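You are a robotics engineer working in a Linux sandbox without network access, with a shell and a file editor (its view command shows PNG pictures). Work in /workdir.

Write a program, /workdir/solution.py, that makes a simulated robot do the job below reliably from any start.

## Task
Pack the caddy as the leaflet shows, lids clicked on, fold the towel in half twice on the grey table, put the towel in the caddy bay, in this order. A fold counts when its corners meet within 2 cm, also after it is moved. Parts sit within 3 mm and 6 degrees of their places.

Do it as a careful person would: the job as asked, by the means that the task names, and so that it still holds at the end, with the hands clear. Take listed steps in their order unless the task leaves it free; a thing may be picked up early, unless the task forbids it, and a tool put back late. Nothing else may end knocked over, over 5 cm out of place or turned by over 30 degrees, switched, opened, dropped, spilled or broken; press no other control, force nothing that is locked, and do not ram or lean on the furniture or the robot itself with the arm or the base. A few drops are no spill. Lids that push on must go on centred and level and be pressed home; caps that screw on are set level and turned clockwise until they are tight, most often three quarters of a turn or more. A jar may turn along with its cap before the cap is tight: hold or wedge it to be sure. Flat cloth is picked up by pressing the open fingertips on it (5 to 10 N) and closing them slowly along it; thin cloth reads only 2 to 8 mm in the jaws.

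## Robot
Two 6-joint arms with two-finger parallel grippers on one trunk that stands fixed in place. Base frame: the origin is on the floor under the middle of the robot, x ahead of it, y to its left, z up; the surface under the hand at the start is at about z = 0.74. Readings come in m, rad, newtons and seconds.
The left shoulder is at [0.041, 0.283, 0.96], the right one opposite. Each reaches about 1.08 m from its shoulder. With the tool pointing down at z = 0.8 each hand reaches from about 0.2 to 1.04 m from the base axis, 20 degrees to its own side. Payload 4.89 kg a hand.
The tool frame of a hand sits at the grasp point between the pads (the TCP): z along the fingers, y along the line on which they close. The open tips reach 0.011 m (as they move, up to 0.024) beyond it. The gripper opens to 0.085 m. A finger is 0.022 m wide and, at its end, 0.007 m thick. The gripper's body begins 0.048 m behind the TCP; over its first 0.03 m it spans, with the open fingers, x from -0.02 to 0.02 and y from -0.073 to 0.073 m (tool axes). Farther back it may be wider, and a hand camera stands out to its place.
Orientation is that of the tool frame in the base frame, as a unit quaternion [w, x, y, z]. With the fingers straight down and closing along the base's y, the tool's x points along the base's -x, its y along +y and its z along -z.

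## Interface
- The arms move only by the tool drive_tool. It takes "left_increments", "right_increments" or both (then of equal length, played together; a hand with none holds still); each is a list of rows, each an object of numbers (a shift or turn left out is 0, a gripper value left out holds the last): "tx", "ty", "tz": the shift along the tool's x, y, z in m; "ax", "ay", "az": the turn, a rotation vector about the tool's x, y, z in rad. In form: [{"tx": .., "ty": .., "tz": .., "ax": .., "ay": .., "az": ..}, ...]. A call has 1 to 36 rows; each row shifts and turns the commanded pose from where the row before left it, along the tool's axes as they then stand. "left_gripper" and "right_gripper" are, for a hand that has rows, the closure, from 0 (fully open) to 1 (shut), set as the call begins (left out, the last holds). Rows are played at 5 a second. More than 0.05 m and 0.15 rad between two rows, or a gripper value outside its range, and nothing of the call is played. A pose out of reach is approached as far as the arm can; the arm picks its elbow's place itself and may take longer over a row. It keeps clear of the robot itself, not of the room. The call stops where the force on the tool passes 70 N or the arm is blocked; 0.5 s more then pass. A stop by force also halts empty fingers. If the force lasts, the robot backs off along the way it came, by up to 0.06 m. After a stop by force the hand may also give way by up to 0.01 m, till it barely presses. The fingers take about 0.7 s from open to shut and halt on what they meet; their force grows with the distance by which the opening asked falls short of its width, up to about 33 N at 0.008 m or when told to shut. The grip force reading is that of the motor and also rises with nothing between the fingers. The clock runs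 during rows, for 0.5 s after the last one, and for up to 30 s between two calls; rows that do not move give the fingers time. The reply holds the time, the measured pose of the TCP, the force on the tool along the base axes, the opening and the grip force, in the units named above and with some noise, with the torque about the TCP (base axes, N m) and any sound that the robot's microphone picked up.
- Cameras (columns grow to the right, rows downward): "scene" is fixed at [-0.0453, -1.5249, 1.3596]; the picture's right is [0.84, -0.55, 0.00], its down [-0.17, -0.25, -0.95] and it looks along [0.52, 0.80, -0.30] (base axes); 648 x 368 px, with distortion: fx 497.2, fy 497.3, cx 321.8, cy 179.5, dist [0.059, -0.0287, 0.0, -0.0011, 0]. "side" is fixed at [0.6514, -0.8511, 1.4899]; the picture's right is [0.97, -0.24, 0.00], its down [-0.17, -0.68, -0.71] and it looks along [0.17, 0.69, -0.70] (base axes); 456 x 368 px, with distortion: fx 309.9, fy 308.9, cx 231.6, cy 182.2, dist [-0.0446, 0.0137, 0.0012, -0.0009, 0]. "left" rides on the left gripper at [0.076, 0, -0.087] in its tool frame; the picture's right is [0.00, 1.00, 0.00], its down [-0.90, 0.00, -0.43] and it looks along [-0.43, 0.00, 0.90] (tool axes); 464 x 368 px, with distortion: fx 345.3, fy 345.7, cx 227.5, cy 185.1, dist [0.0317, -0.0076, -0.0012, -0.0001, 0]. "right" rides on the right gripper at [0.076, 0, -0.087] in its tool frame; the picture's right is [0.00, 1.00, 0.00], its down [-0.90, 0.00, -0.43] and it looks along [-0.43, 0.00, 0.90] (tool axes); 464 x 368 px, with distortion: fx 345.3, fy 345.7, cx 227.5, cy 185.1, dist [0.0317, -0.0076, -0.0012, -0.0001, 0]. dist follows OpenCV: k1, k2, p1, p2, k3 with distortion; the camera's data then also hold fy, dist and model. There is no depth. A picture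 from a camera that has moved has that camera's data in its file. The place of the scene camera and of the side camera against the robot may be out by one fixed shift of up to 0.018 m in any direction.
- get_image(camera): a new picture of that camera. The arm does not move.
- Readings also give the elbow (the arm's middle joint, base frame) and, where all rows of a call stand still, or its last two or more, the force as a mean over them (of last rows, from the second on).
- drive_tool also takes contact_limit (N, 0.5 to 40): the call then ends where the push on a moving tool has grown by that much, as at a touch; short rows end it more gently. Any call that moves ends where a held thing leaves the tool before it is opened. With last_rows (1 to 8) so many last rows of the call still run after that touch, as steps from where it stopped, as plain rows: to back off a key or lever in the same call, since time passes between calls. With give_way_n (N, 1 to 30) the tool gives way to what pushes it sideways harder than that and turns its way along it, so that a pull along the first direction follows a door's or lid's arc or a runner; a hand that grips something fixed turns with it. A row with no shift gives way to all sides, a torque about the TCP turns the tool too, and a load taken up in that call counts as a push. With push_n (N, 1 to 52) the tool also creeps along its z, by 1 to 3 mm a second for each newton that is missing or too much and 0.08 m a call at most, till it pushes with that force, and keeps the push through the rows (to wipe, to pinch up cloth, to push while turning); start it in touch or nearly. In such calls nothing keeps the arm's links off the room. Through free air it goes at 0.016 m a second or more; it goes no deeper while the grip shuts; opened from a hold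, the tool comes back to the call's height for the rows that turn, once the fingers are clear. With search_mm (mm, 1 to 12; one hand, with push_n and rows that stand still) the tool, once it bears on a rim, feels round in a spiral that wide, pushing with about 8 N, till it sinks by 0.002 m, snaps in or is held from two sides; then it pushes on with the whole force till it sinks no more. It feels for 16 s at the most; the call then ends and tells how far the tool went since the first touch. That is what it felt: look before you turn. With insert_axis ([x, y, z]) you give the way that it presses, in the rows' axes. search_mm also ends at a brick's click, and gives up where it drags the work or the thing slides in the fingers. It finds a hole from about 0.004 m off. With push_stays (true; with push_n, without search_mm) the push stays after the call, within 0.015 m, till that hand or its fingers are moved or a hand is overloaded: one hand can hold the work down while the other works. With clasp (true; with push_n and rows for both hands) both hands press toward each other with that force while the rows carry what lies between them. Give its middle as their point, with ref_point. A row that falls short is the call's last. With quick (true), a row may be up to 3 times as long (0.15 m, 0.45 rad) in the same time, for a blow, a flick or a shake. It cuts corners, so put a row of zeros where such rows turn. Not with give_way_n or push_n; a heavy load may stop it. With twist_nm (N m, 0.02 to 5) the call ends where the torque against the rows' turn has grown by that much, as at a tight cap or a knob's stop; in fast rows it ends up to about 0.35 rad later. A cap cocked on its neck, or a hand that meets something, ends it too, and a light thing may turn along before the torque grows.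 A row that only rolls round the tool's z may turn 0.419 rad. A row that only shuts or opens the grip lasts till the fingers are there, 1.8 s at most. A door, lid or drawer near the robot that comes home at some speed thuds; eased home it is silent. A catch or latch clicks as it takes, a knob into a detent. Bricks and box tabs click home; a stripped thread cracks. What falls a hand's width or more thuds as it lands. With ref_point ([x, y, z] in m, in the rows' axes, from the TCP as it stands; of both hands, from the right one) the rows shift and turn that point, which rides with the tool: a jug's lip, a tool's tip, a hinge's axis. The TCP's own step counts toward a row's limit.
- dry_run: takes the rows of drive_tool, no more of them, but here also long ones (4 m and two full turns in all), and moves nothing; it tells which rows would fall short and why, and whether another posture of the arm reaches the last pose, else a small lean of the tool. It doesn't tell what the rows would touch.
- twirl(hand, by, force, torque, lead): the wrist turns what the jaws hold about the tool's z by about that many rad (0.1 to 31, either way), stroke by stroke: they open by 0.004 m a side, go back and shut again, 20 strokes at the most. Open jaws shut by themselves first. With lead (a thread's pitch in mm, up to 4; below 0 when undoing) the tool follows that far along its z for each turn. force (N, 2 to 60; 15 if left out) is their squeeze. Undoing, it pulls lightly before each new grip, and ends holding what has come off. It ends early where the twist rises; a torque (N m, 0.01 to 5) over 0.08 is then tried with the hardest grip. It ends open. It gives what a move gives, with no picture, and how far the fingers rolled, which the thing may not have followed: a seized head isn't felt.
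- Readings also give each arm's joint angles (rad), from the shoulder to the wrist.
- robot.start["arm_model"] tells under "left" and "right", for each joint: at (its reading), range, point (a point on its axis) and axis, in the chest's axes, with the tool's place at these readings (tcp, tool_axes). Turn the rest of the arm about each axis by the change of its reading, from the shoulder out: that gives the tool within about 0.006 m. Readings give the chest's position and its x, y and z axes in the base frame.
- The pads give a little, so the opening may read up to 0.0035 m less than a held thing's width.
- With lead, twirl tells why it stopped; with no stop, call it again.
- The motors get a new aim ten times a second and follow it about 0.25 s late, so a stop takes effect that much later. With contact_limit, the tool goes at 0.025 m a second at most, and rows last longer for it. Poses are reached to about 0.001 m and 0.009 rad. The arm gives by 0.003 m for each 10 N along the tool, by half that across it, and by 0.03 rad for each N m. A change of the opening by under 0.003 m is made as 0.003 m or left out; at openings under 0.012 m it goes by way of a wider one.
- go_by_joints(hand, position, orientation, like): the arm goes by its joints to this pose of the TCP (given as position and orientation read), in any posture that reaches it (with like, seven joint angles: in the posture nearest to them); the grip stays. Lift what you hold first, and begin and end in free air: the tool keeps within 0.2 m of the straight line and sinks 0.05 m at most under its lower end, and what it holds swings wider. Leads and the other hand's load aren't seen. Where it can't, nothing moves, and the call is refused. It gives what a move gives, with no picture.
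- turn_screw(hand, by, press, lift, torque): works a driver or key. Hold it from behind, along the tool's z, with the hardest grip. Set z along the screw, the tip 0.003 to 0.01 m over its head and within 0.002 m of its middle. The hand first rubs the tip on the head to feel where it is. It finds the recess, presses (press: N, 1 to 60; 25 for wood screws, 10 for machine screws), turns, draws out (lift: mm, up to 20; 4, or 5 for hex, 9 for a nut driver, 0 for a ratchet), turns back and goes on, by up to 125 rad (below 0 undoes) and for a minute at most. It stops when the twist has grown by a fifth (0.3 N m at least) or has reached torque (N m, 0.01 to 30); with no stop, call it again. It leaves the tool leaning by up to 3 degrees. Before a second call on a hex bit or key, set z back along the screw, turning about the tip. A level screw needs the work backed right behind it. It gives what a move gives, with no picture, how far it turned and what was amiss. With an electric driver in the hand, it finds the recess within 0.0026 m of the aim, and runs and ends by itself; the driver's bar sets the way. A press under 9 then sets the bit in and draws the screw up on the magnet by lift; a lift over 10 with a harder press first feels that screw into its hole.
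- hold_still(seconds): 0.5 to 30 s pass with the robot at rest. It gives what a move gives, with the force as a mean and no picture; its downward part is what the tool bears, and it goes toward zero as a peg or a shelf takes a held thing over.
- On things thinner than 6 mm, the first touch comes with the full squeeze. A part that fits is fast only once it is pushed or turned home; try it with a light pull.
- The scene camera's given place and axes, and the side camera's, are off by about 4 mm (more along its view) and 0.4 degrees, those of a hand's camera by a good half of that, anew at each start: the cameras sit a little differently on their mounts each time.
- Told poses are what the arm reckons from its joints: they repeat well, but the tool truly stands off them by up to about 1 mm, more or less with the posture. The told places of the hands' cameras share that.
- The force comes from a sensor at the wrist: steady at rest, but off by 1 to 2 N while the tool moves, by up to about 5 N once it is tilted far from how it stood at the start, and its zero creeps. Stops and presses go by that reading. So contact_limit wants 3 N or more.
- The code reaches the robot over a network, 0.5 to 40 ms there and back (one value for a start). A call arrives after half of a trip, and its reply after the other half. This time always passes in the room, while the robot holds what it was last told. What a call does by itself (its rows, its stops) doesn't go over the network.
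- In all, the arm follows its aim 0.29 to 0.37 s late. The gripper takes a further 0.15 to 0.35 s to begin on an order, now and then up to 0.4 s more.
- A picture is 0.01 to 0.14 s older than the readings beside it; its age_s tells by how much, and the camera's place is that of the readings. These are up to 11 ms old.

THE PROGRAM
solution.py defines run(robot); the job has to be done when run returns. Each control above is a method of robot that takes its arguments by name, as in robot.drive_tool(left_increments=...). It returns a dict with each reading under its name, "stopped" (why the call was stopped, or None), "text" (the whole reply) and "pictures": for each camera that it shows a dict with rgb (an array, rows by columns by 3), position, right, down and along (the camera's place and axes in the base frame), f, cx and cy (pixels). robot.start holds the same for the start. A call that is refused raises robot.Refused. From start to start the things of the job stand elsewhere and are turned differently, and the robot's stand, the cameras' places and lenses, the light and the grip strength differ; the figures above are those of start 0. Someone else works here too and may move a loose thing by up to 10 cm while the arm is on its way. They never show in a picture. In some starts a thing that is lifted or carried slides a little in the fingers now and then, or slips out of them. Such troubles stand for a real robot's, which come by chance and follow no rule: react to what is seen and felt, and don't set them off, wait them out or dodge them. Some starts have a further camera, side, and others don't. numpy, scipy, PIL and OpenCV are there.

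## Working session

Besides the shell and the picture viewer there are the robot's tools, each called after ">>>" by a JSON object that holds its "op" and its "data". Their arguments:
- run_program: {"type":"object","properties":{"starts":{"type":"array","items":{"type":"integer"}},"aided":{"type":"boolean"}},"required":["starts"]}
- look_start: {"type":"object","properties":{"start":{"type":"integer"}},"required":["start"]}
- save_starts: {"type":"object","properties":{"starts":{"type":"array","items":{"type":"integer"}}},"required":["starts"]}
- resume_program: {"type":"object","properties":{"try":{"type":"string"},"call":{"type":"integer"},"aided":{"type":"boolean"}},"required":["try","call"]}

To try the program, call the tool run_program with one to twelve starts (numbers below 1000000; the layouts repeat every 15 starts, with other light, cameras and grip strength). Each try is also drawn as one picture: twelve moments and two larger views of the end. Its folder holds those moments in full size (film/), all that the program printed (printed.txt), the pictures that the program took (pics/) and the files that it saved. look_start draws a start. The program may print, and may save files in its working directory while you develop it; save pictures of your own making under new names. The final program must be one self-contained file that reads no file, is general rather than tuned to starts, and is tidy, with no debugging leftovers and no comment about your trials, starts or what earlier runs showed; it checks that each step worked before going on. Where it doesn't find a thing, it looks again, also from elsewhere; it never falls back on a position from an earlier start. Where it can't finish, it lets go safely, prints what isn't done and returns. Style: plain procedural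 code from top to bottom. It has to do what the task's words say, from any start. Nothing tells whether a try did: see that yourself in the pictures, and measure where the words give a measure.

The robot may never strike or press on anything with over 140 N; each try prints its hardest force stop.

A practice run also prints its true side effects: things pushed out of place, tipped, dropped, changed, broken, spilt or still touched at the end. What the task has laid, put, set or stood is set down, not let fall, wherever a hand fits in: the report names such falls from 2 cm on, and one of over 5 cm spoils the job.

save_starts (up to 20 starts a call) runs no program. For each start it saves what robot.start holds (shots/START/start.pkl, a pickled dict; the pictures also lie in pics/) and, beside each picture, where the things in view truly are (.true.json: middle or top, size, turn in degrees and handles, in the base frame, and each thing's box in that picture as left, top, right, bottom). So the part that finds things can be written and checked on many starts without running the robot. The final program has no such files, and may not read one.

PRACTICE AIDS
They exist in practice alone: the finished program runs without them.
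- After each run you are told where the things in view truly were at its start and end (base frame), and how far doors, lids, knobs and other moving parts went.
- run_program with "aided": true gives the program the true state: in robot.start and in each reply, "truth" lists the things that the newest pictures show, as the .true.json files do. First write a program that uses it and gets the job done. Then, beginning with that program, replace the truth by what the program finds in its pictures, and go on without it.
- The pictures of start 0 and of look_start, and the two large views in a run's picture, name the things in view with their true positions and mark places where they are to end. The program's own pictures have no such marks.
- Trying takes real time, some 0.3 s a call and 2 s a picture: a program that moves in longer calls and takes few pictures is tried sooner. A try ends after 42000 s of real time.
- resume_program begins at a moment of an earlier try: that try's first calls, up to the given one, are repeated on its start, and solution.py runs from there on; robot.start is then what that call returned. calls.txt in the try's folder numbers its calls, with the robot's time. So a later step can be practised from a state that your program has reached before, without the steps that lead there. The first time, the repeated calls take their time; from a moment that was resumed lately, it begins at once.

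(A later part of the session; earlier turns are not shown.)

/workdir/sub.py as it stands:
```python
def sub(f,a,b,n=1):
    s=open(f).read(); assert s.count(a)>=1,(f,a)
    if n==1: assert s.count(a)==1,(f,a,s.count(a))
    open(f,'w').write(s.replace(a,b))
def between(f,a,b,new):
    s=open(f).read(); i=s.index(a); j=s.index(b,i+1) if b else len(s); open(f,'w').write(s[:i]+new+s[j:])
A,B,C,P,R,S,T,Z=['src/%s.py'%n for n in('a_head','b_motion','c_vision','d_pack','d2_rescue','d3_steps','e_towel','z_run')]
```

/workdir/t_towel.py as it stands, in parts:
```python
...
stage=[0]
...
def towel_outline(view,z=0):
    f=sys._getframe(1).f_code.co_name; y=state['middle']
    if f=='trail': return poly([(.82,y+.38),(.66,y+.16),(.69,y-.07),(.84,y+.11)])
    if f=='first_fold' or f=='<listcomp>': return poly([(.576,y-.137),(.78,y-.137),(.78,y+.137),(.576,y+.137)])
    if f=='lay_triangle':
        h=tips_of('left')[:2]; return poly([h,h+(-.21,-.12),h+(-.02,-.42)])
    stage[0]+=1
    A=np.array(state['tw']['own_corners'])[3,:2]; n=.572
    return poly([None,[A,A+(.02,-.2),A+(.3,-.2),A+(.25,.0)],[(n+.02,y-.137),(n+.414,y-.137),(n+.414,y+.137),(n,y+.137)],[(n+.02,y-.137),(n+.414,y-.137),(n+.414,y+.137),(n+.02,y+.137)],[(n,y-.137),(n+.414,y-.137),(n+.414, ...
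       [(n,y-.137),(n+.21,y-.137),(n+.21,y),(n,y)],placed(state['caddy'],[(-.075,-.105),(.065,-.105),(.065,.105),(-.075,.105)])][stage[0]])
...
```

```bash
cd /workdir && python3 - <<'E'
from sub import *
sub('t_towel.py',"    stage[0]+=1\n","    stage[0]+=not(stage[0]==6 and f=='survey')\n")
E
python3 t_towel.py 2>&1 | tail -14 | cut -c1-200; grep -n "^def \|^    def " solution.py | wc -l; python3 -m pyflakes final.py 2>/dev/null | grep -v "note\|peek" | head
```

```text
model check 4.343047302853703 4.33
0 0.02 220 max q4 4.48 [7] (np.float64(0.009792601434302542), 'right', (0.753, -0.468, 0.807, 0.073, 0.694, -0.105))
9 0.02 199 max q4 4.51 [7] (np.float64(0.009792601434303714), 'right', (0.765, -0.591, 0.807, -0.012, 0.698, 0.017))
11 0.076 199 max q4 4.63 [7] (np.float64(0.009792601434304793), 'right', (0.78, -0.401, 0.807, -0.024, 0.698, 0.035))
4 0.02 220 max q4 4.48 [7] (np.float64(0.009792601434303263), 'right', (0.77, -0.544, 0.807, 0.0, 0.698, 0.0))
7 0.02 199 max q4 4.48 [7] (np.float64(0.009792601434303971), 'right', (0.774, -0.455, 0.807, 0.0, 0.698, 0.0))
2 0.02 198 max q4 4.51 [7] (np.float64(0.00979260143430376), 'right', (0.764, -0.5, 0.807, 0.049, 0.696, -0.07))
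5 0.068 199 max q4 4.63 [7] (np.float64(0.009792601434302656), 'right', (0.788, -0.405, 0.807, 0.0, 0.698, 0.0))
14 0.074 198 max q4 4.65 [7] (np.float64(0.009792601434302441), 'right', (0.76, -0.403, 0.807, -0.024, 0.698, 0.035))
210
```

>>> {"op": "run_program", "data": {"starts": [72,73,74,75,76,77,78,79,80,81,82,83], "aided": true}}

```text
start 72: the program ran to its end; ended at 869 s after 501 calls; force stops 0; side effects: none; picture: runs/019_start72/film.png
truly, at the start (base frame, m): training caddy middle [0.761, -0.395, 0.77], turned -84.0 degrees; caddy divider middle [0.965, -0.224, 0.782], turned -90.0 degrees; caddy divider middle [0.965, -0.26, 0.782], turned -90.0 degrees; caddy divider middle [0.965, -0.296, 0.782], turned -90.0 degrees; black stopwatch middle [0.972, -0.38, 0.75], turned -154.0 degrees; sports bottle middle [0.725, -0.128, 0.81], turned -108.0 degrees; sports bottle middle [0.799, -0.015, 0.81], turned 115.0 degrees; sports bottle middle [1.038, -0.076, 0.81], turned 89.0 degrees; sports bottle middle [0.92, -0.006, 0.81], turned 98.0 degrees; bottle lid middle [0.878, 0.157, 0.757], turned -149.0 degrees; bottle lid middle [0.732, 0.133, 0.757], turned -67.0 degrees; bottle lid middle [0.675, -0.007, 0.757], turned -171.0 degrees; bottle lid middle [0.897, -0.099, 0.757], turned 44.0 degrees; towel middle [0.859, 0.318, 0.756], its own corners [[0.93, 0.416, 0.743], [0.938, 0.256, 0.743], [0.853, 0.263, 0.773], [0.692, 0.411, 0.743]], 41% lying open; grey table top [0.945, -0.025, 0.74], turned -90.0 degrees; caddy bay top [0.724, -0.372, 0.744], turned -84.0 degrees
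truly, at the end (base frame, m): training caddy middle [0.759, -0.395, 0.77], turned -83.0 degrees; caddy divider middle [0.841, -0.289, 0.782], turned -83.0 degrees; caddy divider middle [0.849, -0.357, 0.782], turned -83.0 degrees; caddy divider middle [0.858, -0.424, 0.782], turned -83.0 degrees; black stopwatch middle [0.715, -0.536, 0.754], turned -83.0 degrees; sports bottle middle [0.838, -0.256, 0.814], turned -113.0 degrees; sports bottle middle [0.845, -0.322, 0.814], turned 102.0 degrees; sports bottle middle [0.854, -0.39, 0.814], turned 82.0 degrees; sports bottle middle [0.861, -0.459, 0.814], turned 85.0 degrees; bottle lid middle [0.838, -0.256, 0.889], turned -79.0 degrees; bottle lid middle [0.845, -0.322, 0.889], turned -92.0 degrees; bottle lid middle [0.854, -0.39, 0.889], turned 173.0 degrees; bottle lid middle [0.861, -0.459, 0.889], turned 39.0 degrees; towel middle [0.726, -0.368, 0.758], its own corners [[0.784, -0.468, 0.757], [0.78, -0.473, 0.753], [0.781, -0.47, 0.747], [0.784, -0.467, 0.771]], 25% lying open; grey table top [0.945, -0.025, 0.74], turned -90.0 degrees; caddy bay top [0.722, -0.372, 0.744], turned -83.0 degrees

start 73: the program ran to its end; ended at 900 s after 433 calls; force stops 0; side effects: none; picture: runs/019_start73/film.png
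truly, at the start (base frame, m): training caddy middle [0.767, -0.477, 0.77], turned -89.0 degrees; caddy divider middle [0.965, -0.424, 0.782], turned -90.0 degrees; caddy divider middle [0.965, -0.46, 0.782], turned -90.0 degrees; caddy divider middle [0.965, -0.496, 0.782], turned -90.0 degrees; black stopwatch middle [0.902, -0.708, 0.75], turned 11.0 degrees; sports bottle middle [0.904, -0.064, 0.81], turned 96.0 degrees; sports bottle middle [0.861, -0.235, 0.81], turned -55.0 degrees; sports bottle middle [0.701, -0.241, 0.81], turned 72.0 degrees; sports bottle middle [0.947, -0.193, 0.81], turned -88.0 degrees; bottle lid middle [0.777, -0.143, 0.757], turned 144.0 degrees; bottle lid middle [0.98, -0.276, 0.757], turned -65.0 degrees; bottle lid middle [0.669, -0.055, 0.757], turned -155.0 degrees; bottle lid middle [0.802, -0.037, 0.757], turned -94.0 degrees; towel middle [0.823, 0.186, 0.758], its own corners [[0.888, 0.278, 0.743], [0.902, 0.121, 0.743], [0.806, 0.122, 0.809], [0.656, 0.267, 0.743]], 39% lying open; grey table top [0.945, -0.225, 0.74], turned -90.0 degrees; caddy bay top [0.732, -0.45, 0.744], turned -89.0 degrees
truly, at the end (base frame, m): training caddy middle [0.765, -0.492, 0.77], turned -87.0 degrees; caddy divider middle [0.854, -0.391, 0.782], turned -87.0 degrees; caddy divider middle [0.858, -0.459, 0.782], turned -87.0 degrees; caddy divider middle [0.862, -0.527, 0.782], turned -87.0 degrees; black stopwatch middle [0.902, -0.708, 0.75], turned 11.0 degrees; sports bottle middle [0.904, -0.064, 0.81], turned 96.0 degrees; sports bottle middle [0.73, -0.444, 0.814], turned -121.0 degrees; sports bottle middle [0.701, -0.241, 0.81], turned 72.0 degrees; sports bottle middle [0.947, -0.193, 0.81], turned -88.0 degrees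; bottle lid middle [0.749, -0.144, 0.757], turned 147.0 degrees; bottle lid middle [0.98, -0.276, 0.757], turned -65.0 degrees; bottle lid middle [0.669, -0.055, 0.757], turned -155.0 degrees; bottle lid middle [0.802, -0.037, 0.757], turned -94.0 degrees; towel middle [0.823, 0.186, 0.758], its own corners [[0.888, 0.278, 0.743], [0.902, 0.121, 0.743], [0.806, 0.122, 0.809], [0.656, 0.267, 0.743]], 39% lying open; grey table top [0.945, -0.225, 0.74], turned -90.0 degrees; caddy bay top [0.729, -0.466, 0.744], turned -87.0 degrees

start 74: the program ran to its end; ended at 903 s after 445 calls; force stops 0; side effects: none; picture: runs/019_start74/film.png
truly, at the start (base frame, m): training caddy middle [0.758, -0.336, 0.77], turned -88.0 degrees; caddy divider middle [0.965, -0.274, 0.782], turned -90.0 degrees; caddy divider middle [0.965, -0.31, 0.782], turned -90.0 degrees; caddy divider middle [0.965, -0.346, 0.782], turned -90.0 degrees; black stopwatch middle [0.973, -0.443, 0.75], turned 143.0 degrees; sports bottle middle [1.017, -0.045, 0.81], turned -141.0 degrees; sports bottle middle [0.73, -0.088, 0.81], turned -31.0 degrees; sports bottle middle [0.828, -0.101, 0.81], turned 156.0 degrees; sports bottle middle [0.698, 0.025, 0.81], turned 102.0 degrees; bottle lid middle [0.998, 0.134, 0.757], turned 96.0 degrees; bottle lid middle [0.965, -0.191, 0.757], turned 130.0 degrees; bottle lid middle [0.908, 0.125, 0.757], turned 125.0 degrees; bottle lid middle [0.823, 0.003, 0.757], turned -69.0 degrees; towel middle [0.798, 0.34, 0.756], its own corners [[0.864, 0.443, 0.743], [0.878, 0.291, 0.742], [0.72, 0.184, 0.743], [0.653, 0.434, 0.743]], 41% lying open; grey table top [0.945, -0.075, 0.74], turned -90.0 degrees; caddy bay top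 [0.723, -0.309, 0.744], turned -88.0 degrees
truly, at the end (base frame, m): training caddy middle [0.757, -0.338, 0.77], turned -88.0 degrees; caddy divider middle [0.965, -0.274, 0.782], turned -90.0 degrees; caddy divider middle [0.848, -0.24, 0.782], turned -88.0 degrees; caddy divider middle [0.851, -0.308, 0.782], turned -88.0 degrees; black stopwatch middle [0.973, -0.443, 0.75], turned 143.0 degrees; sports bottle middle [1.017, -0.045, 0.81], turned -141.0 degrees; sports bottle middle [0.849, -0.275, 0.814], turned -45.0 degrees; sports bottle middle [0.718, -0.316, 0.814], turned 147.0 degrees; sports bottle middle [0.698, 0.025, 0.81], turned 102.0 degrees; bottle lid middle [0.998, 0.134, 0.757], turned 96.0 degrees; bottle lid middle [0.965, -0.191, 0.757], turned 130.0 degrees; bottle lid middle [0.908, 0.125, 0.757], turned 125.0 degrees; bottle lid middle [0.823, 0.003, 0.757], turned -69.0 degrees; towel middle [0.798, 0.34, 0.756], its own corners [[0.864, 0.443, 0.743], [0.878, 0.291, 0.742], [0.72, 0.184, 0.743], [0.653, 0.434, 0.743]], 41% lying open; grey table top [0.945, -0.075, 0.74], turned -90.0 degrees; caddy bay top [0.722, -0.312, 0.744], turned -88.0 degrees

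start 75: the program ran to its end; ended at 902 s after 438 calls; force stops 0; side effects: tc lid green is still touched; picture: runs/019_start75/film.png
truly, at the start (base frame, m): training caddy middle [0.761, -0.401, 0.77], turned -96.0 degrees; caddy divider middle [0.965, -0.324, 0.782], turned -90.0 degrees; caddy divider middle [0.965, -0.36, 0.782], turned -90.0 degrees; caddy divider middle [0.965, -0.396, 0.782], turned -90.0 degrees; black stopwatch middle [0.979, -0.491, 0.75], turned 51.0 degrees; sports bottle middle [0.974, -0.049, 0.81], turned -85.0 degrees; sports bottle middle [0.888, 0.075, 0.81], turned -27.0 degrees; sports bottle middle [0.688, -0.097, 0.81], turned 63.0 degrees; sports bottle middle [0.865, -0.153, 0.81], turned 165.0 degrees; bottle lid middle [0.695, 0.067, 0.757], turned -177.0 degrees; bottle lid middle [0.953, -0.162, 0.757], turned 137.0 degrees; bottle lid middle [0.793, 0.036, 0.757], turned -35.0 degrees; bottle lid middle [0.786, -0.068, 0.757], turned 29.0 degrees; towel middle [0.829, 0.267, 0.755], its own corners [[0.889, 0.351, 0.743], [0.908, 0.199, 0.743], [0.805, 0.199, 0.796], [0.671, 0.371, 0.743]], 42% lying open; grey table top [0.945, -0.125, 0.74], turned -90.0 degrees; caddy bay top [0.73, -0.37, 0.744], turned -96.0 degrees
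truly, at the end (base frame, m): training caddy middle [0.758, -0.413, 0.77], turned -95.0 degrees; caddy divider middle [0.979, -0.233, 0.742], turned 154.0 degrees; caddy divider middle [0.855, -0.393, 0.782], turned -95.0 degrees; caddy divider middle [0.85, -0.461, 0.782], turned -95.0 degrees; black stopwatch middle [0.979, -0.491, 0.75], turned 51.0 degrees; sports bottle middle [0.865, -0.292, 0.814], turned -105.0 degrees; sports bottle middle [0.859, -0.36, 0.814], turned -55.0 degrees; sports bottle middle [0.851, -0.427, 0.814], turned 42.0 degrees; sports bottle middle [0.845, -0.495, 0.814], turned 151.0 degrees; bottle lid middle [0.865, -0.292, 0.889], turned -48.0 degrees; bottle lid middle [0.945, -0.155, 0.757], turned 139.0 degrees; bottle lid middle [0.85, -0.428, 0.93], turned -63.0 degrees; bottle lid middle [0.786, -0.068, 0.757], turned 29.0 degrees; towel middle [0.829, 0.267, 0.755], its own corners [[0.889, 0.351, 0.743], [0.908, 0.199, 0.743], [0.805, 0.199, 0.796], [0.671, 0.371, 0.743]], 42% lying open; grey table top [0.945, -0.125, 0.74], turned -90.0 degrees; caddy bay top [0.727, -0.383, 0.744], turned -95.0 degrees

start 76: the program ran to its end; ended at 902 s after 445 calls; force stops 0; side effects: none; picture: runs/019_start76/film.png
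truly, at the start (base frame, m): training caddy middle [0.761, -0.446, 0.77], turned -94.0 degrees; caddy divider middle [0.965, -0.374, 0.782], turned -90.0 degrees; caddy divider middle [0.965, -0.41, 0.782], turned -90.0 degrees; caddy divider middle [0.965, -0.446, 0.782], turned -90.0 degrees; black stopwatch middle [0.991, -0.564, 0.75], turned 61.0 degrees; sports bottle middle [1.068, 0.045, 0.81], turned -91.0 degrees; sports bottle middle [1.016, -0.297, 0.81], turned 11.0 degrees; sports bottle middle [0.755, 0.022, 0.81], turned 39.0 degrees; sports bottle middle [0.969, -0.03, 0.81], turned -19.0 degrees; bottle lid middle [0.688, -0.177, 0.757], turned 40.0 degrees; bottle lid middle [0.868, -0.135, 0.757], turned -15.0 degrees; bottle lid middle [0.775, -0.079, 0.757], turned 149.0 degrees; bottle lid middle [0.83, -0.22, 0.757], turned -128.0 degrees; towel middle [0.798, 0.245, 0.756], its own corners [[0.873, 0.335, 0.746], [0.881, 0.179, 0.743], [0.746, 0.131, 0.762], [0.642, 0.351, 0.743]], 42% lying open; grey table top [0.945, -0.175, 0.74], turned -90.0 degrees; caddy bay top [0.73, -0.416, 0.744], turned -94.0 degrees
truly, at the end (base frame, m): training caddy middle [0.759, -0.445, 0.77], turned -94.0 degrees; caddy divider middle [0.861, -0.357, 0.782], turned -94.0 degrees; caddy divider middle [0.855, -0.425, 0.782], turned -94.0 degrees; caddy divider middle [0.85, -0.493, 0.782], turned -94.0 degrees; black stopwatch middle [0.991, -0.564, 0.75], turned 61.0 degrees; sports bottle middle [1.068, 0.045, 0.81], turned -90.0 degrees; sports bottle middle [0.86, -0.392, 0.814], turned 7.0 degrees; sports bottle middle [0.851, -0.46, 0.814], turned 11.0 degrees; sports bottle middle [0.72, -0.408, 0.814], turned -49.0 degrees; bottle lid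 middle [0.688, -0.177, 0.757], turned 40.0 degrees; bottle lid middle [0.868, -0.135, 0.757], turned -15.0 degrees; bottle lid middle [0.775, -0.079, 0.757], turned 149.0 degrees; bottle lid middle [0.83, -0.22, 0.757], turned -128.0 degrees; towel middle [0.798, 0.245, 0.756], its own corners [[0.873, 0.335, 0.746], [0.881, 0.179, 0.743], [0.746, 0.131, 0.762], [0.642, 0.351, 0.743]], 42% lying open; grey table top [0.945, -0.175, 0.74], turned -90.0 degrees; caddy bay top [0.727, -0.415, 0.744], turned -94.0 degrees

start 77: the program ran to its end; ended at 900 s after 435 calls; force stops 0; side effects: none; picture: runs/019_start77/film.png
truly, at the start (base frame, m): training caddy middle [0.769, -0.433, 0.77], turned -94.0 degrees; caddy divider middle [0.965, -0.324, 0.782], turned -90.0 degrees; caddy divider middle [0.965, -0.36, 0.782], turned -90.0 degrees; caddy divider middle [0.965, -0.396, 0.782], turned -90.0 degrees; black stopwatch middle [0.969, -0.593, 0.75], turned -96.0 degrees; sports bottle middle [0.823, 0.06, 0.81], turned 23.0 degrees; sports bottle middle [0.989, -0.079, 0.81], turned 21.0 degrees; sports bottle middle [0.656, -0.04, 0.81], turned -32.0 degrees; sports bottle middle [1.054, 0.056, 0.81], turned 107.0 degrees; bottle lid middle [0.668, 0.045, 0.757], turned 158.0 degrees; bottle lid middle [0.77, -0.057, 0.757], turned -74.0 degrees; bottle lid middle [0.918, -0.171, 0.757], turned -143.0 degrees; bottle lid middle [0.69, -0.134, 0.757], turned -141.0 degrees; towel middle [0.854, 0.268, 0.756], its own corners [[0.921, 0.364, 0.743], [0.934, 0.206, 0.743], [0.834, 0.229, 0.787], [0.688, 0.36, 0.743]], 41% lying open; grey table top [0.945, -0.125, 0.74], turned -90.0 degrees; caddy bay top [0.737, -0.403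, 0.744], turned -94.0 degrees
truly, at the end (base frame, m): training caddy middle [0.767, -0.433, 0.77], turned -94.0 degrees; caddy divider middle [0.869, -0.345, 0.782], turned -94.0 degrees; caddy divider middle [0.865, -0.413, 0.782], turned -94.0 degrees; caddy divider middle [0.859, -0.48, 0.782], turned -94.0 degrees; black stopwatch middle [0.969, -0.593, 0.75], turned -96.0 degrees; sports bottle middle [0.823, 0.06, 0.81], turned 23.0 degrees; sports bottle middle [0.989, -0.079, 0.81], turned 21.0 degrees; sports bottle middle [0.738, -0.394, 0.814], turned -55.0 degrees; sports bottle middle [1.054, 0.056, 0.81], turned 107.0 degrees; bottle lid middle [0.668, 0.045, 0.757], turned 158.0 degrees; bottle lid middle [0.77, -0.057, 0.757], turned -74.0 degrees; bottle lid middle [0.918, -0.171, 0.757], turned -143.0 degrees; bottle lid middle [0.69, -0.134, 0.757], turned -141.0 degrees; towel middle [0.854, 0.268, 0.756], its own corners [[0.921, 0.364, 0.743], [0.934, 0.206, 0.743], [0.834, 0.229, 0.787], [0.688, 0.36, 0.743]], 41% lying open; grey table top [0.945, -0.125, 0.74], turned -90.0 degrees; caddy bay top [0.736, -0.403, 0.744], turned -94.0 degrees

start 78: the program ran to its end; ended at 1090 s after 616 calls; force stops 0; side effects: none; picture: runs/019_start78/film.png
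truly, at the start (base frame, m): training caddy middle [0.77, -0.474, 0.77], turned -87.0 degrees; caddy divider middle [0.965, -0.374, 0.782], turned -90.0 degrees; caddy divider middle [0.965, -0.41, 0.782], turned -90.0 degrees; caddy divider middle [0.965, -0.446, 0.782], turned -90.0 degrees; black stopwatch middle [0.973, -0.537, 0.75], turned 8.0 degrees; sports bottle middle [0.858, -0.23, 0.81], turned 112.0 degrees; sports bottle middle [1.034, 0.133, 0.81], turned 106.0 degrees; sports bottle middle [0.951, -0.067, 0.81], turned -102.0 degrees; sports bottle middle [0.956, -0.201, 0.81], turned -54.0 degrees; bottle lid middle [0.831, -0.035, 0.757], turned -54.0 degrees; bottle lid middle [0.725, -0.146, 0.757], turned -106.0 degrees; bottle lid middle [0.737, -0.227, 0.757], turned -169.0 degrees; bottle lid middle [0.691, -0.051, 0.757], turned -165.0 degrees; towel middle [0.816, 0.233, 0.756], its own corners [[0.888, 0.33, 0.744], [0.895, 0.172, 0.743], [0.808, 0.181, 0.785], [0.65, 0.316, 0.743]], 40% lying open; grey table top [0.945, -0.175, 0.74], turned -90.0 degrees; caddy bay top [0.735, -0.448, 0.744], turned -87.0 degrees
truly, at the end (base frame, m): training caddy middle [0.766, -0.489, 0.77], turned -85.0 degrees; caddy divider middle [0.853, -0.387, 0.782], turned -85.0 degrees; caddy divider middle [0.858, -0.454, 0.782], turned -85.0 degrees; caddy divider middle [0.863, -0.522, 0.782], turned -85.0 degrees; black stopwatch middle [0.724, -0.469, 0.754], turned 166.0 degrees; sports bottle middle [0.849, -0.352, 0.814], turned 112.0 degrees; sports bottle middle [0.856, -0.419, 0.814], turned 83.0 degrees; sports bottle middle [0.861, -0.489, 0.814], turned -111.0 degrees; sports bottle middle [0.865, -0.556, 0.814], turned -59.0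 degrees; bottle lid middle [0.849, -0.352, 0.889], turned -5.0 degrees; bottle lid middle [0.856, -0.419, 0.889], turned -109.0 degrees; bottle lid middle [0.861, -0.489, 0.889], turned -170.0 degrees; bottle lid middle [0.865, -0.556, 0.889], turned -180.0 degrees; towel middle [0.739, -0.454, 0.765], its own corners [[0.781, -0.566, 0.757], [0.777, -0.562, 0.752], [0.784, -0.559, 0.747], [0.786, -0.559, 0.766]], 24% lying open; grey table top [0.945, -0.175, 0.74], turned -90.0 degrees; caddy bay top [0.729, -0.465, 0.744], turned -85.0 degrees

start 79: the program ran to its end; ended at 1003 s after 565 calls; force stops 0; side effects: none; picture: runs/019_start79/film.png
truly, at the start (base frame, m): training caddy middle [0.77, -0.477, 0.77], turned -90.0 degrees; caddy divider middle [0.965, -0.424, 0.782], turned -90.0 degrees; caddy divider middle [0.965, -0.46, 0.782], turned -90.0 degrees; caddy divider middle [0.965, -0.496, 0.782], turned -90.0 degrees; black stopwatch middle [0.9, -0.753, 0.75], turned -17.0 degrees; sports bottle middle [0.914, -0.262, 0.81], turned -102.0 degrees; sports bottle middle [0.927, 0.035, 0.81], turned -37.0 degrees; sports bottle middle [1.006, -0.258, 0.81], turned 91.0 degrees; sports bottle middle [0.946, -0.065, 0.81], turned 97.0 degrees; bottle lid middle [0.69, -0.228, 0.757], turned 74.0 degrees; bottle lid middle [0.664, -0.039, 0.757], turned -147.0 degrees; bottle lid middle [0.849, -0.073, 0.757], turned -64.0 degrees; bottle lid middle [0.798, -0.201, 0.757], turned 117.0 degrees; towel middle [0.789, 0.163, 0.756], its own corners [[0.856, 0.258, 0.744], [0.876, 0.099, 0.743], [0.751, 0.114, 0.81], [0.619, 0.255, 0.743]], 42% lying open; grey table top [0.945, -0.225, 0.74], turned -90.0 degrees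; caddy bay top [0.736, -0.449, 0.744], turned -90.0 degrees
truly, at the end (base frame, m): training caddy middle [0.769, -0.477, 0.77], turned -90.0 degrees; caddy divider middle [0.604, -0.149, 0.742], turned -146.0 degrees; caddy divider middle [0.864, -0.449, 0.782], turned -90.0 degrees; caddy divider middle [0.864, -0.517, 0.782], turned -90.0 degrees; black stopwatch middle [0.71, -0.613, 0.754], turned -90.0 degrees; sports bottle middle [0.863, -0.348, 0.814], turned -105.0 degrees; sports bottle middle [0.864, -0.415, 0.814], turned -56.0 degrees; sports bottle middle [0.865, -0.483, 0.814], turned 90.0 degrees; sports bottle middle [0.865, -0.551, 0.814], turned 83.0 degrees; bottle lid middle [0.863, -0.348, 0.889], turned 69.0 degrees; bottle lid middle [0.864, -0.415, 0.889], turned -83.0 degrees; bottle lid middle [0.865, -0.483, 0.889], turned -78.0 degrees; bottle lid middle [0.865, -0.551, 0.889], turned 111.0 degrees; towel middle [0.741, -0.446, 0.758], its own corners [[0.792, -0.553, 0.757], [0.777, -0.561, 0.753], [0.78, -0.557, 0.747], [0.775, -0.552, 0.773]], 26% lying open; grey table top [0.945, -0.225, 0.74], turned -90.0 degrees; caddy bay top [0.735, -0.449, 0.744], turned -90.0 degrees

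start 80: the program ran to its end; ended at 900 s after 437 calls; force stops 0; side effects: none; picture: runs/019_start80/film.png
truly, at the start (base frame, m): training caddy middle [0.775, -0.338, 0.77], turned -90.0 degrees; caddy divider middle [0.965, -0.274, 0.782], turned -90.0 degrees; caddy divider middle [0.965, -0.31, 0.782], turned -90.0 degrees; caddy divider middle [0.965, -0.346, 0.782], turned -90.0 degrees; black stopwatch middle [0.81, -0.577, 0.75], turned 104.0 degrees; sports bottle middle [0.992, -0.093, 0.81], turned -69.0 degrees; sports bottle middle [0.966, 0.038, 0.81], turned -141.0 degrees; sports bottle middle [0.867, -0.088, 0.81], turned 94.0 degrees; sports bottle middle [0.706, -0.121, 0.81], turned 110.0 degrees; bottle lid middle [0.917, 0.169, 0.757], turned -11.0 degrees; bottle lid middle [0.67, 0.022, 0.757], turned 123.0 degrees; bottle lid middle [0.837, 0.047, 0.757], turned -20.0 degrees; bottle lid middle [0.78, -0.032, 0.757], turned 0.0 degrees; towel middle [0.795, 0.348, 0.756], its own corners [[0.863, 0.45, 0.744], [0.872, 0.287, 0.743], [0.744, 0.201, 0.743], [0.622, 0.431, 0.743]], 44% lying open; grey table top [0.945, -0.075, 0.74], turned -90.0 degrees; caddy bay top [0.741, -0.31, 0.744], turned -90.0 degrees
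truly, at the end (base frame, m): training caddy middle [0.771, -0.338, 0.77], turned -90.0 degrees; caddy divider middle [0.865, -0.242, 0.782], turned -90.0 degrees; caddy divider middle [0.866, -0.31, 0.782], turned -90.0 degrees; caddy divider middle [0.866, -0.378, 0.782], turned -90.0 degrees; black stopwatch middle [0.81, -0.577, 0.75], turned 104.0 degrees; sports bottle middle [0.747, -0.301, 0.814], turned -77.0 degrees; sports bottle middle [0.966, 0.038, 0.81], turned -141.0 degrees; sports bottle middle [0.867, -0.345, 0.814], turned 80.0 degrees; sports bottle middle [0.866, -0.413, 0.814], turned 96.0 degrees; bottle lid middle [0.917, 0.169, 0.757], turned -11.0 degrees; bottle lid middle [0.67, 0.022, 0.757], turned 123.0 degrees; bottle lid middle [0.837, 0.047, 0.757], turned -20.0 degrees; bottle lid middle [0.78, -0.032, 0.757], turned 0.0 degrees; towel middle [0.795, 0.348, 0.756], its own corners [[0.863, 0.45, 0.744], [0.872, 0.287, 0.743], [0.744, 0.201, 0.743], [0.622, 0.431, 0.743]], 44% lying open; grey table top [0.945, -0.075, 0.74], turned -90.0 degrees; caddy bay top [0.737, -0.31, 0.744], turned -90.0 degrees

start 81: the program ran to its end; ended at 908 s after 429 calls; force stops 0; side effects: none; picture: runs/019_start81/film.png
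truly, at the start (base frame, m): training caddy middle [0.772, -0.347, 0.77], turned -94.0 degrees; caddy divider middle [0.965, -0.274, 0.782], turned -90.0 degrees; caddy divider middle [0.965, -0.31, 0.782], turned -90.0 degrees; caddy divider middle [0.965, -0.346, 0.782], turned -90.0 degrees; black stopwatch middle [0.953, -0.589, 0.75], turned -2.0 degrees; sports bottle middle [1.012, 0.07, 0.81], turned -44.0 degrees; sports bottle middle [0.914, -0.092, 0.81], turned 47.0 degrees; sports bottle middle [0.979, -0.201, 0.81], turned 172.0 degrees; sports bottle middle [0.688, 0.011, 0.81], turned 40.0 degrees; bottle lid middle [0.724, 0.115, 0.757], turned -177.0 degrees; bottle lid middle [0.793, -0.117, 0.757], turned -37.0 degrees; bottle lid middle [0.775, -0.014, 0.757], turned 73.0 degrees; bottle lid middle [0.676, -0.087, 0.757], turned -128.0 degrees; towel middle [0.806, 0.33, 0.756], its own corners [[0.876, 0.425, 0.743], [0.89, 0.268, 0.742], [0.762, 0.206, 0.76], [0.638, 0.425, 0.743]], 43% lying open; grey table top [0.945, -0.075, 0.74], turned -90.0 degrees; caddy bay top [0.74, -0.318, 0.744], turned -94.0 degrees
truly, at the end (base frame, m): training caddy middle [0.771, -0.347, 0.77], turned -94.0 degrees; caddy divider middle [0.603, -0.7, 0.742], turned -21.0 degrees; caddy divider middle [1.039, -0.317, 0.772], turned -92.0 degrees; caddy divider middle [0.863, -0.394, 0.782], turned -94.0 degrees; black stopwatch middle [0.953, -0.589, 0.75], turned -2.0 degrees; sports bottle middle [0.739, -0.311, 0.814], turned 45.0 degrees; sports bottle middle [0.868, -0.292, 0.814], turned 31.0 degrees; sports bottle middle [0.865, -0.36, 0.814], turned 164.0 degrees; sports bottle middle [0.86, -0.426, 0.814], turned 7.0 degrees; bottle lid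 middle [0.724, 0.115, 0.757], turned -177.0 degrees; bottle lid middle [0.793, -0.117, 0.757], turned -37.0 degrees; bottle lid middle [0.775, -0.014, 0.757], turned 73.0 degrees; bottle lid middle [0.676, -0.087, 0.757], turned -128.0 degrees; towel middle [0.806, 0.33, 0.756], its own corners [[0.876, 0.425, 0.743], [0.89, 0.268, 0.742], [0.762, 0.206, 0.76], [0.638, 0.425, 0.743]], 43% lying open; grey table top [0.945, -0.075, 0.74], turned -90.0 degrees; caddy bay top [0.739, -0.317, 0.744], turned -94.0 degrees

start 82: the program ran to its end; ended at 1305 s after 742 calls; force stops 0; side effects: tc towel is still touched; picture: runs/019_start82/film.png
truly, at the start (base frame, m): training caddy middle [0.775, -0.387, 0.77], turned -90.0 degrees; caddy divider middle [0.965, -0.324, 0.782], turned -90.0 degrees; caddy divider middle [0.965, -0.36, 0.782], turned -90.0 degrees; caddy divider middle [0.965, -0.396, 0.782], turned -90.0 degrees; black stopwatch middle [0.981, -0.551, 0.75], turned 24.0 degrees; sports bottle middle [0.862, -0.067, 0.81], turned -95.0 degrees; sports bottle middle [0.851, 0.055, 0.81], turned 44.0 degrees; sports bottle middle [0.785, -0.167, 0.81], turned -14.0 degrees; sports bottle middle [1.007, -0.167, 0.81], turned -51.0 degrees; bottle lid middle [0.705, -0.159, 0.757], turned 174.0 degrees; bottle lid middle [0.972, -0.04, 0.757], turned 36.0 degrees; bottle lid middle [0.725, 0.085, 0.757], turned 111.0 degrees; bottle lid middle [0.721, -0.075, 0.757], turned -37.0 degrees; towel middle [0.804, 0.278, 0.756], its own corners [[0.889, 0.358, 0.743], [0.885, 0.196, 0.743], [0.785, 0.249, 0.786], [0.656, 0.398, 0.743]], 39% lying open; grey table top [0.945, -0.125, 0.74], turned -90.0 degrees; caddy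 bay top [0.741, -0.36, 0.744], turned -90.0 degrees
truly, at the end (base frame, m): training caddy middle [0.772, -0.401, 0.77], turned -88.0 degrees; caddy divider middle [0.863, -0.302, 0.782], turned -88.0 degrees; caddy divider middle [0.865, -0.37, 0.782], turned -88.0 degrees; caddy divider middle [0.867, -0.438, 0.782], turned -88.0 degrees; black stopwatch middle [0.717, -0.539, 0.754], turned -88.0 degrees; sports bottle middle [0.862, -0.268, 0.814], turned -107.0 degrees; sports bottle middle [0.865, -0.336, 0.814], turned 24.0 degrees; sports bottle middle [0.866, -0.404, 0.814], turned -21.0 degrees; sports bottle middle [0.869, -0.472, 0.814], turned -55.0 degrees; bottle lid middle [0.862, -0.268, 0.889], turned -154.0 degrees; bottle lid middle [0.865, -0.336, 0.889], turned 18.0 degrees; bottle lid middle [0.866, -0.404, 0.889], turned 91.0 degrees; bottle lid middle [0.869, -0.472, 0.889], turned -51.0 degrees; towel middle [0.681, 0.021, 0.748], its own corners [[0.582, -0.112, 0.733], [0.622, 0.153, 0.788], [0.623, 0.149, 0.793], [0.577, -0.109, 0.755]], 49% lying open; grey table top [0.945, -0.125, 0.74], turned -90.0 degrees; caddy bay top [0.737, -0.374, 0.744], turned -88.0 degrees

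start 83: the program ran to its end; ended at 902 s after 427 calls; force stops 0; side effects: none; picture: runs/019_start83/film.png
truly, at the start (base frame, m): training caddy middle [0.758, -0.419, 0.77], turned -94.0 degrees; caddy divider middle [0.965, -0.374, 0.782], turned -90.0 degrees; caddy divider middle [0.965, -0.41, 0.782], turned -90.0 degrees; caddy divider middle [0.965, -0.446, 0.782], turned -90.0 degrees; black stopwatch middle [0.969, -0.577, 0.75], turned -159.0 degrees; sports bottle middle [1.054, -0.116, 0.81], turned 69.0 degrees; sports bottle middle [0.78, -0.167, 0.81], turned 89.0 degrees; sports bottle middle [0.988, -0.225, 0.81], turned -112.0 degrees; sports bottle middle [0.814, 0.048, 0.81], turned -127.0 degrees; bottle lid middle [1.032, -0.007, 0.757], turned 54.0 degrees; bottle lid middle [0.912, -0.074, 0.757], turned 152.0 degrees; bottle lid middle [0.712, -0.088, 0.757], turned -63.0 degrees; bottle lid middle [0.657, -0.198, 0.757], turned 26.0 degrees; towel middle [0.79, 0.216, 0.757], its own corners [[0.853, 0.314, 0.743], [0.873, 0.16, 0.742], [0.771, 0.123, 0.783], [0.618, 0.298, 0.743]], 41% lying open; grey table top [0.945, -0.175, 0.74], turned -90.0 degrees; caddy bay top [0.726, -0.389, 0.744], turned -94.0 degrees
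truly, at the end (base frame, m): training caddy middle [0.758, -0.419, 0.77], turned -94.0 degrees; caddy divider middle [0.965, -0.377, 0.782], turned -90.0 degrees; caddy divider middle [0.603, -0.1, 0.742], turned 0.0 degrees; caddy divider middle [1.012, -0.445, 0.78], turned -88.0 degrees; black stopwatch middle [0.969, -0.577, 0.75], turned -159.0 degrees; sports bottle middle [1.054, -0.116, 0.81], turned 69.0 degrees; sports bottle middle [0.859, -0.365, 0.814], turned 76.0 degrees; sports bottle middle [0.73, -0.394, 0.814], turned -100.0 degrees; sports bottle middle [0.849, -0.502, 0.814], turned -156.0 degrees; bottle lid middle [1.032, -0.007, 0.757], turned 54.0 degrees; bottle lid middle [0.912, -0.074, 0.757], turned 152.0 degrees; bottle lid middle [0.712, -0.088, 0.757], turned -63.0 degrees; bottle lid middle [0.657, -0.198, 0.757], turned 26.0 degrees; towel middle [0.79, 0.216, 0.757], its own corners [[0.853, 0.314, 0.743], [0.873, 0.16, 0.742], [0.771, 0.123, 0.783], [0.618, 0.298, 0.743]], 41% lying open; grey table top [0.945, -0.175, 0.74], turned -90.0 degrees; caddy bay top [0.726, -0.389, 0.744], turned -94.0 degrees
```

```bash
cd /workdir; tail -qn1 runs/019*/log.txt | tr '\n' ' '; echo; for s in 72 73 74 75; do echo == $s; grep -v "stops so far" runs/019_start$s/log.txt | grep -E "DROPPED|FOUND|Trying|GAVE|seize|put_down|drag|PACKED|lie |divider (short|top)" | grep -v "^.*   !" | cut -c1-260 | head -34; done
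```

```text
[ 868.4 c501] wall 4057.8093 [ 900.2 c433] wall 2678.6960 [ 903.1 c445] wall 2521.9164 [ 902.0 c438] wall 2649.7107 [ 901.7 c445] wall 2708.4328 [ 900.4 c435] wall 2559.2807 [1089.7 c616] wall 4564.9809 [1003.0 c565] wall 4393.7132 [ 900.5 c437] wall 2539.6280 [ 907.5 c429] wall 2539.6035 [1304.8 c742] wall 6580.1295 [ 901.8 c427] wall 2577.2540 
== 72
[  44.8 c29] DROPPED ('divider', 'grey') [ 0.889  -0.3807  0.9078  0.2624  0.0191  0.076 ] 0.6000
[  44.8 c29] Trying again: the grey divider slipped out of the fingers
[  73.2 c47] lie ('divider', 'grey') 0.8500 [ 0.8535 -0.4025  0.818 ] axes [-0.756  -0.1004  0.6468] [-0.1175  0.9929  0.0167]
[  73.2 c47] FOUND ('divider', 'grey') [ 0.8535 -0.4025  0.818 ] tilt 50 TRUE [([0.853, -0.403, 0.817], 47)]
[  73.2 c47] seize ('right', array([ 0.8274, -0.4061,  0.8458,  0.6864,  0.0953,  0.1118]), 0.017, 0.003) off (array([-0.0024,  0.0324,  0.7842,  0.    , -1.0123,  0.    ]), (0.5585053606381858))
[ 116.5 c71] divider short 0.0107 [-7.1 -0.6  6.9]
[ 125.5 c75] divider top -0.0004
[ 157.0 c94] divider short -0.0004 [0.6 0.4 2. ]
[ 186.1 c111] divider short -0.0002 [0.4 0.2 1.8]
[ 477.6 c266] put_down -> 
[ 501.4 c277] DROPPED ('lid', 'red') [ 0.8891 -0.1662  0.8573 -0.0009  0.0006  0.2035] 0.6100
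[ 501.4 c277] Trying again: the red lid slipped out of the fingers
[ 522.1 c292] lie ('lid', 'red') 0.9400 [ 0.8869 -0.179   0.7489] axes [ 0.0004 -0.0598  0.9982] [ 0.6192 -0.7839 -0.0472]
[ 522.1 c292] FOUND ('lid', 'red') [ 0.8869 -0.179   0.748 ] tilt 0 TRUE [([0.887, -0.18, 0.757], 0)]
[ 649.3 c366] PACKED
== 73
[  60.8 c39] divider short 0.0003 [ 0.4 -0.5  0.9]
[ 101.5 c64] divider short 0.0049 [-1.5 -0.4  3.2]
[ 110.0 c68] divider top -0.0004
[ 135.9 c82] divider short -0.0003 [0.9 0.  2. ]
[ 166.8 c99] DROPPED ('bottle', 'yellow') [ 0.86   -0.3042  0.9774 -0.      0.0012  0.0507] 0.5300
[ 166.8 c99] Trying again: the yellow bottle slipped out of the fingers
[ 184.3 c112] lie ('bottle', 'yellow') 0.7600 [ 0.8225 -0.196   0.765 ] axes [ 0.138  -0.9904 -0.0021] [-0.4596 -0.0621 -0.886 ]
[ 207.3 c122] lie ('bottle', 'yellow') 0.8500 [ 0.821  -0.1843  0.7673] axes [-0.1147  0.9932  0.0215] [-0.0733 -0.0301  0.9969]
[ 207.3 c122] FOUND ('bottle', 'yellow') [ 0.821  -0.1843  0.7695] tilt 89 TRUE [([0.821, -0.184, 0.767], 90)]
[ 207.3 c122] seize ('right', array([ 0.8268, -0.2342,  0.78  , -0.0025,  0.0214, -1.4558]), 0.07, 0.056) off (array([ 0.0281, -0.    ,  0.7705, -1.2217, -0.    ,  0.    ]), (0.34906585039886595))
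[ 241.9 c133] put_down -> 
[ 257.0 c143] lie ('bottle', 'yellow') 0.9100 [ 0.7477 -0.3629  0.7966] axes [0.098  0.9061 0.4116] [-0.7341  0.345  -0.5848]
[ 257.0 c143] FOUND ('bottle', 'yellow') [ 0.7477 -0.3629  0.7975] tilt 66 TRUE [([0.748, -0.363, 0.794], 68)]
[ 257.0 c143] seize ('right', array([ 0.7518, -0.3254,  0.8244, -0.0294, -0.2723,  1.4631]), 0.07, 0.056) off (array([-0.0089, -0.    ,  0.8535,  0.8727,  0.    ,  0.    ]), (0.0))
[ 284.7 c154] put_down -> 
[ 301.8 c164] lie ('bottle', 'yellow') 0.4000 [ 0.7377 -0.4864  0.7879] axes [ 0.1369 -0.8709 -0.4721] [-0.8619 -0.3396  0.3765]
[ 342.9 c182] lie ('bottle', 'yellow') 0.3800 [ 0.9697 -0.3086  0.8165] axes [-0.1623 -0.4749  0.8649] [-0.9716 -0.0758 -0.224 ]
[ 385.3 c200] lie ('bottle', 'yellow') 0.4600 [ 0.7253 -0.4725  0.8072] axes [-0.0837 -0.5138 -0.8538] [-0.9199 -0.2897  0.2645]
[ 425.9 c218] lie ('bottle', 'yellow') 0.3700 [ 0.9656 -0.2691  0.812 ] axes [-0.2535  0.0664  0.9651] [0.9047 0.3694 0.2122]
[ 425.9 c218] Trying again: can't find the yellow bottle
[ 470.1 c239] lie ('bottle', 'yellow') 0.4700 [ 0.7203 -0.4092  0.8059] axes [-0.1619  0.5668 -0.8078] [0.4067 0.7841 0.4687]
[ 510.7 c257] lie ('bottle', 'yellow') 0.3800 [ 0.9639 -0.2667  0.8112] axes [-0.2775  0.0892  0.9566] [ 0.4123 -0.8883  0.2024]
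[ 552.3 c275] lie ('bottle', 'yellow') 0.3800 [ 0.9667 -0.2685  0.81  ] axes [-0.2425  0.0669  0.9678] [0.3075 0.9515 0.0112]
[ 593.2 c293] lie ('bottle', 'yellow') 0.3800 [ 0.9672 -0.2678  0.8102] axes [-0.2434  0.0754  0.967 ] [-0.9458 -0.2395 -0.2194]
[ 593.2 c293] Trying again: can't find the yellow bottle
[ 604.6 c296] GAVE UP gave up after several tries
[ 638.9 c314] lie ('bottle', 'yellow') 0.3700 [ 0.9635 -0.2672  0.8103] axes [-0.2785  0.0829  0.9568] [0.9481 0.1831 0.2601]
[ 677.4 c332] lie ('bottle', 'yellow') 0.3800 [ 0.9662 -0.2683  0.8106] axes [-0.2416  0.0599  0.9685] [-0.8716 -0.4521 -0.1894]
[ 717.9 c350] lie ('bottle', 'yellow') 0.3700 [ 0.9669 -0.2677  0.8109] axes [-0.2412  0.0731  0.9677] [ 0.9676 -0.0587  0.2456]
[ 758.2 c368] lie ('bottle', 'yellow') 0.4200 [ 0.7265 -0.4887  0.8017] axes [-0.072  -0.9534  0.293 ] [0.3952 0.2425 0.886 ]
[ 758.2 c368] Trying again: can't find the yellow bottle
[ 803.2 c389] lie ('bottle', 'yellow') 0.3600 [ 0.9636 -0.2682  0.8118] axes [-0.27    0.0622  0.9608] [-0.5525  0.8072 -0.2076]
[ 842.9 c407] lie ('bottle', 'yellow') 0.3700 [ 0.9686 -0.2717  0.8101] axes [-0.231   0.0357  0.9723] [0.5645 0.8189 0.104 ]
[ 881.5 c425] lie ('bottle', 'yellow') 0.3800 [ 0.9748 -0.3072  0.8137] axes [-0.0961 -0.4667  0.8792] [0.8598 0.4061 0.3095]
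== 74
[  43.6 c29] DROPPED ('divider', 'grey') [ 0.9165 -0.358   0.9079  0.2597  0.0056  0.0098] 0.3300
[  43.6 c29] Trying again: the grey divider slipped out of the fingers
[  55.2 c36] Trying again: the divider isn't where it was seen
[  67.3 c43] Trying again: the divider isn't where it was seen
[  71.0 c46] GAVE UP gave up after several tries
[  79.4 c50] Trying again: the divider isn't where it was seen
[ 107.6 c68] lie ('divider', 'grey') 0.6800 [ 0.9321 -0.364   0.7733] axes [0.9989 0.0055 0.0474] [ 0.0053 -1.      0.0045]
[ 107.6 c68] FOUND ('divider', 'grey') [ 0.9321 -0.364   0.7733] tilt 87 TRUE [([0.932, -0.362, 0.772], 90)]
[ 107.6 c68] seize ('right', array([ 0.945 , -0.3638,  0.7983,  0.0475, -0.0042,  0.0054]), 0.017, 0.003) off (array([ 0.014 ,  0.0197,  0.7741,  0.    , -0.9425,  0.    ]), (0.6283185307179591))
[ 133.7 c78] put_down -> 
[ 149.5 c88] lie ('divider', 'grey') 0.8100 [ 0.713  -0.3013  0.7471] axes [0.9006 0.4347 0.0008] [-0.0273  0.0547  0.9981]
[ 149.5 c88] FOUND ('divider', 'grey') [ 0.713  -0.3013  0.7455] tilt 90 TRUE [([0.714, -0.3, 0.746], 90)]
[ 149.5 c88] seize ('right', array([ 0.7085, -0.3035,  0.762 , -0.    , -0.    ,  0.4497]), 0.077, 0.063) off (array([-0.005, -0.   ,  0.758,  0.   ,  0.   ,  0.   ]), (0.0))
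[ 182.2 c99] put_down -> 
[ 202.5 c110] lie ('divider', 'grey') 0.7700 [ 0.6006 -0.0311  0.7432] axes [-0.9844  0.1757 -0.0134] [ 0.0132 -0.0021 -0.9999]
[ 202.5 c110] FOUND ('divider', 'grey') [ 0.6006 -0.0311  0.7415] tilt 90 TRUE [([0.601, -0.03, 0.742], 90)]
[ 202.5 c110] seize ('right', array([ 0.5628, -0.0244,  0.7415,  1.5464, -0.276 ,  1.3942]), 0.017, 0.003) off (array([ 0.    , -0.0326,  0.7818, -0.    ,  1.0123,  0.    ]), (0.5585053606381858))
[ 240.8 c126] divider short 0.0009 [0.3 0.  1.4]
[ 248.8 c130] divider top -0.0007
[ 279.7 c149] divider short 0.0002 [0.6 0.8 1. ]
[ 342.5 c181] Trying again: the green bottle slipped out of the fingers
[ 360.1 c194] lie ('bottle', 'green') 0.6200 [ 0.7593 -0.2471  0.8274] axes [-0.0055 -0.0335  0.9994] [0.0574 0.9978 0.0338]
[ 360.1 c194] FOUND ('bottle', 'green') [ 0.7593 -0.2471  0.8274] tilt 2 TRUE [([0.759, -0.246, 0.814], 0)]
[ 360.1 c194] seize ('right', array([ 0.7588, -0.2497,  0.9077,  0.0055,  0.0335,  0.0113]), 0.055, 0.041) off (array([-0.    ,  0.    ,  0.8884, -0.    ,  0.    ,  0.    ]), (0.0))
[ 379.6 c200] Trying again: missed the green bottle
[ 397.0 c213] lie ('bottle', 'green') 0.6100 [ 0.7597 -0.245   0.8233] axes [-0.0185 -0.0586  0.9981] [ 0.7761 -0.6302 -0.0226]
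[ 397.0 c213] FOUND ('bottle', 'green') [ 0.7597 -0.245   0.8233] tilt 4 TRUE [([0.759, -0.246, 0.814], 0)]
[ 397.0 c213] seize ('right', array([ 0.7592, -0.2466,  0.8507,  0.0186,  0.0586,  0.2169]), 0.066, 0.052) off (array([ 0.    ,  0.    ,  0.8355, -0.    , -0.    ,  0.    ]), (0.0))
[ 423.6 c224] put_down -> 
[ 438.2 c234] lie ('bottle', 'green') 0.4000 [ 0.716  -0.3621  0.8008] axes [ 0.0344 -0.9846  0.1716] [-0.7215  0.0944  0.6859]
[ 477.9 c252] lie ('bottle', 'green') 0.3600 [0.8916 0.1128 0.8127] axes [-0.2931 -0.1736  0.9402] [ 0.9553 -0.093   0.2806]
[ 517.7 c270] lie ('bottle', 'green') 0.4100 [ 0.7263 -0.3637  0.7861] axes [ 0.1541 -0.8873 -0.4347] [0.978  0.0742 0.1951]
[ 558.2 c288] lie ('bottle', 'green') 0.4400 [ 0.7167 -0.3606  0.8025] axes [-0.0342 -0.7951 -0.6055] [ 0.7303  0.3937 -0.5583]
[ 558.2 c288] Trying again: can't find the green bottle
== 75
[  63.3 c42] divider short 0.0007 [-0.3 -0.5  0.1]
[  93.3 c60] divider short -0.0006 [-4.3 -0.6  9.4]
[ 116.3 c74] DROPPED ('divider', 'grey') [ 0.933  -0.3222  0.9075  0.2637 -0.0062 -0.0309] 0.2200
[ 116.3 c74] Trying again: the grey divider slipped out of the fingers
[ 144.6 c92] lie ('divider', 'grey') 0.6800 [ 1.0148 -0.2857  0.7431] axes [-0.7503 -0.6605  0.0274] [ 0.0409 -0.005   0.9991]
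[ 167.9 c102] lie ('divider', 'grey') 0.6700 [ 1.0147 -0.2857  0.7429] axes [-0.7501 -0.6604  0.0347] [0.0421 0.0046 0.9991]
[ 167.9 c102] FOUND ('divider', 'grey') [ 1.0147 -0.2857  0.7415] tilt 90 TRUE [([1.015, -0.285, 0.742], 90)]
[ 184.9 c105] drag ('divider', 'grey') -> 
[ 201.1 c115] lie ('divider', 'grey') 0.6800 [ 0.9956 -0.2511  0.7422] axes [-0.7545 -0.655   0.0417] [0.0241 0.0359 0.9991]
[ 201.1 c115] FOUND ('divider', 'grey') [ 0.9956 -0.2511  0.7415] tilt 90 TRUE [([0.996, -0.251, 0.742], 90)]
[ 218.0 c118] drag ('divider', 'grey') -> 
[ 234.2 c128] lie ('divider', 'grey') 0.6900 [ 0.9595 -0.2384  0.7423] axes [-0.7575 -0.6523  0.0254] [-0.0297 -0.0044 -0.9995]
[ 234.2 c128] FOUND ('divider', 'grey') [ 0.9595 -0.2384  0.7415] tilt 90 TRUE [([0.96, -0.238, 0.742], 90)]
[ 250.9 c131] drag ('divider', 'grey') -> 
[ 266.8 c141] lie ('divider', 'grey') 0.6900 [ 0.9724 -0.2441  0.743 ] axes [-0.7587 -0.6501  0.0421] [0.0433 0.0142 0.999 ]
[ 266.8 c141] FOUND ('divider', 'grey') [ 0.9724 -0.2441  0.7415] tilt 90 TRUE [([0.973, -0.244, 0.742], 90)]
[ 283.8 c144] drag ('divider', 'grey') -> 
[ 298.9 c154] lie ('divider', 'grey') 0.6900 [ 0.9862 -0.24    0.7428] axes [-0.7452 -0.6664  0.0235] [ 0.0383 -0.0075  0.9992]
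[ 298.9 c154] FOUND ('divider', 'grey') [ 0.9862 -0.24    0.7415] tilt 90 TRUE [([0.987, -0.24, 0.742], 90)]
[ 316.2 c157] drag ('divider', 'grey') -> 
[ 331.3 c167] lie ('divider', 'grey') 0.7100 [ 0.9587 -0.2162  0.7425] axes [-0.7887 -0.6132  0.0443] [-0.0231 -0.0425 -0.9988]
[ 331.3 c167] FOUND ('divider', 'grey') [ 0.9587 -0.2162  0.7415] tilt 90 TRUE [([0.958, -0.216, 0.742], 90)]
[ 350.8 c170] drag ('divider', 'grey') -> 
[ 350.8 c170] Trying again: can't get a good grip on a stray divider
[ 373.2 c185] lie ('divider', 'grey') 0.6900 [ 0.9759 -0.2324  0.7424] axes [-0.772  -0.6345  0.0387] [ 0.0504 -0.0003  0.9987]
[ 373.2 c185] FOUND ('divider', 'grey') [ 0.9759 -0.2324  0.7415] tilt 90 TRUE [([0.976, -0.232, 0.742], 90)]
[ 389.3 c188] drag ('divider', 'grey') -> 
[ 406.0 c198] lie ('divider', 'grey') 0.7100 [ 0.983  -0.2706  0.7423] axes [-0.7639 -0.6445  0.0319] [-0.0405 -0.0015 -0.9992]
[ 406.0 c198] FOUND ('divider', 'grey') [ 0.983  -0.2706  0.7415] tilt 90 TRUE [([0.983, -0.27, 0.742], 90)]
[ 422.5 c201] drag ('divider', 'grey') -> 
[ 438.5 c211] lie ('divider', 'grey') 0.6900 [ 0.9762 -0.2318  0.7428] axes [-0.7617 -0.6466  0.0413] [0.0211 0.039  0.999 ]
[ 438.5 c211] FOUND ('divider', 'grey') [ 0.9762 -0.2318  0.7415] tilt 90 TRUE [([0.976, -0.232, 0.742], 90)]
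[ 454.2 c214] drag ('divider', 'grey') -> 
[ 470.9 c224] lie ('divider', 'grey') 0.7100 [ 0.9829 -0.2707  0.7431] axes [-0.7595 -0.6489  0.0456] [0.042  0.0211 0.9989]
```

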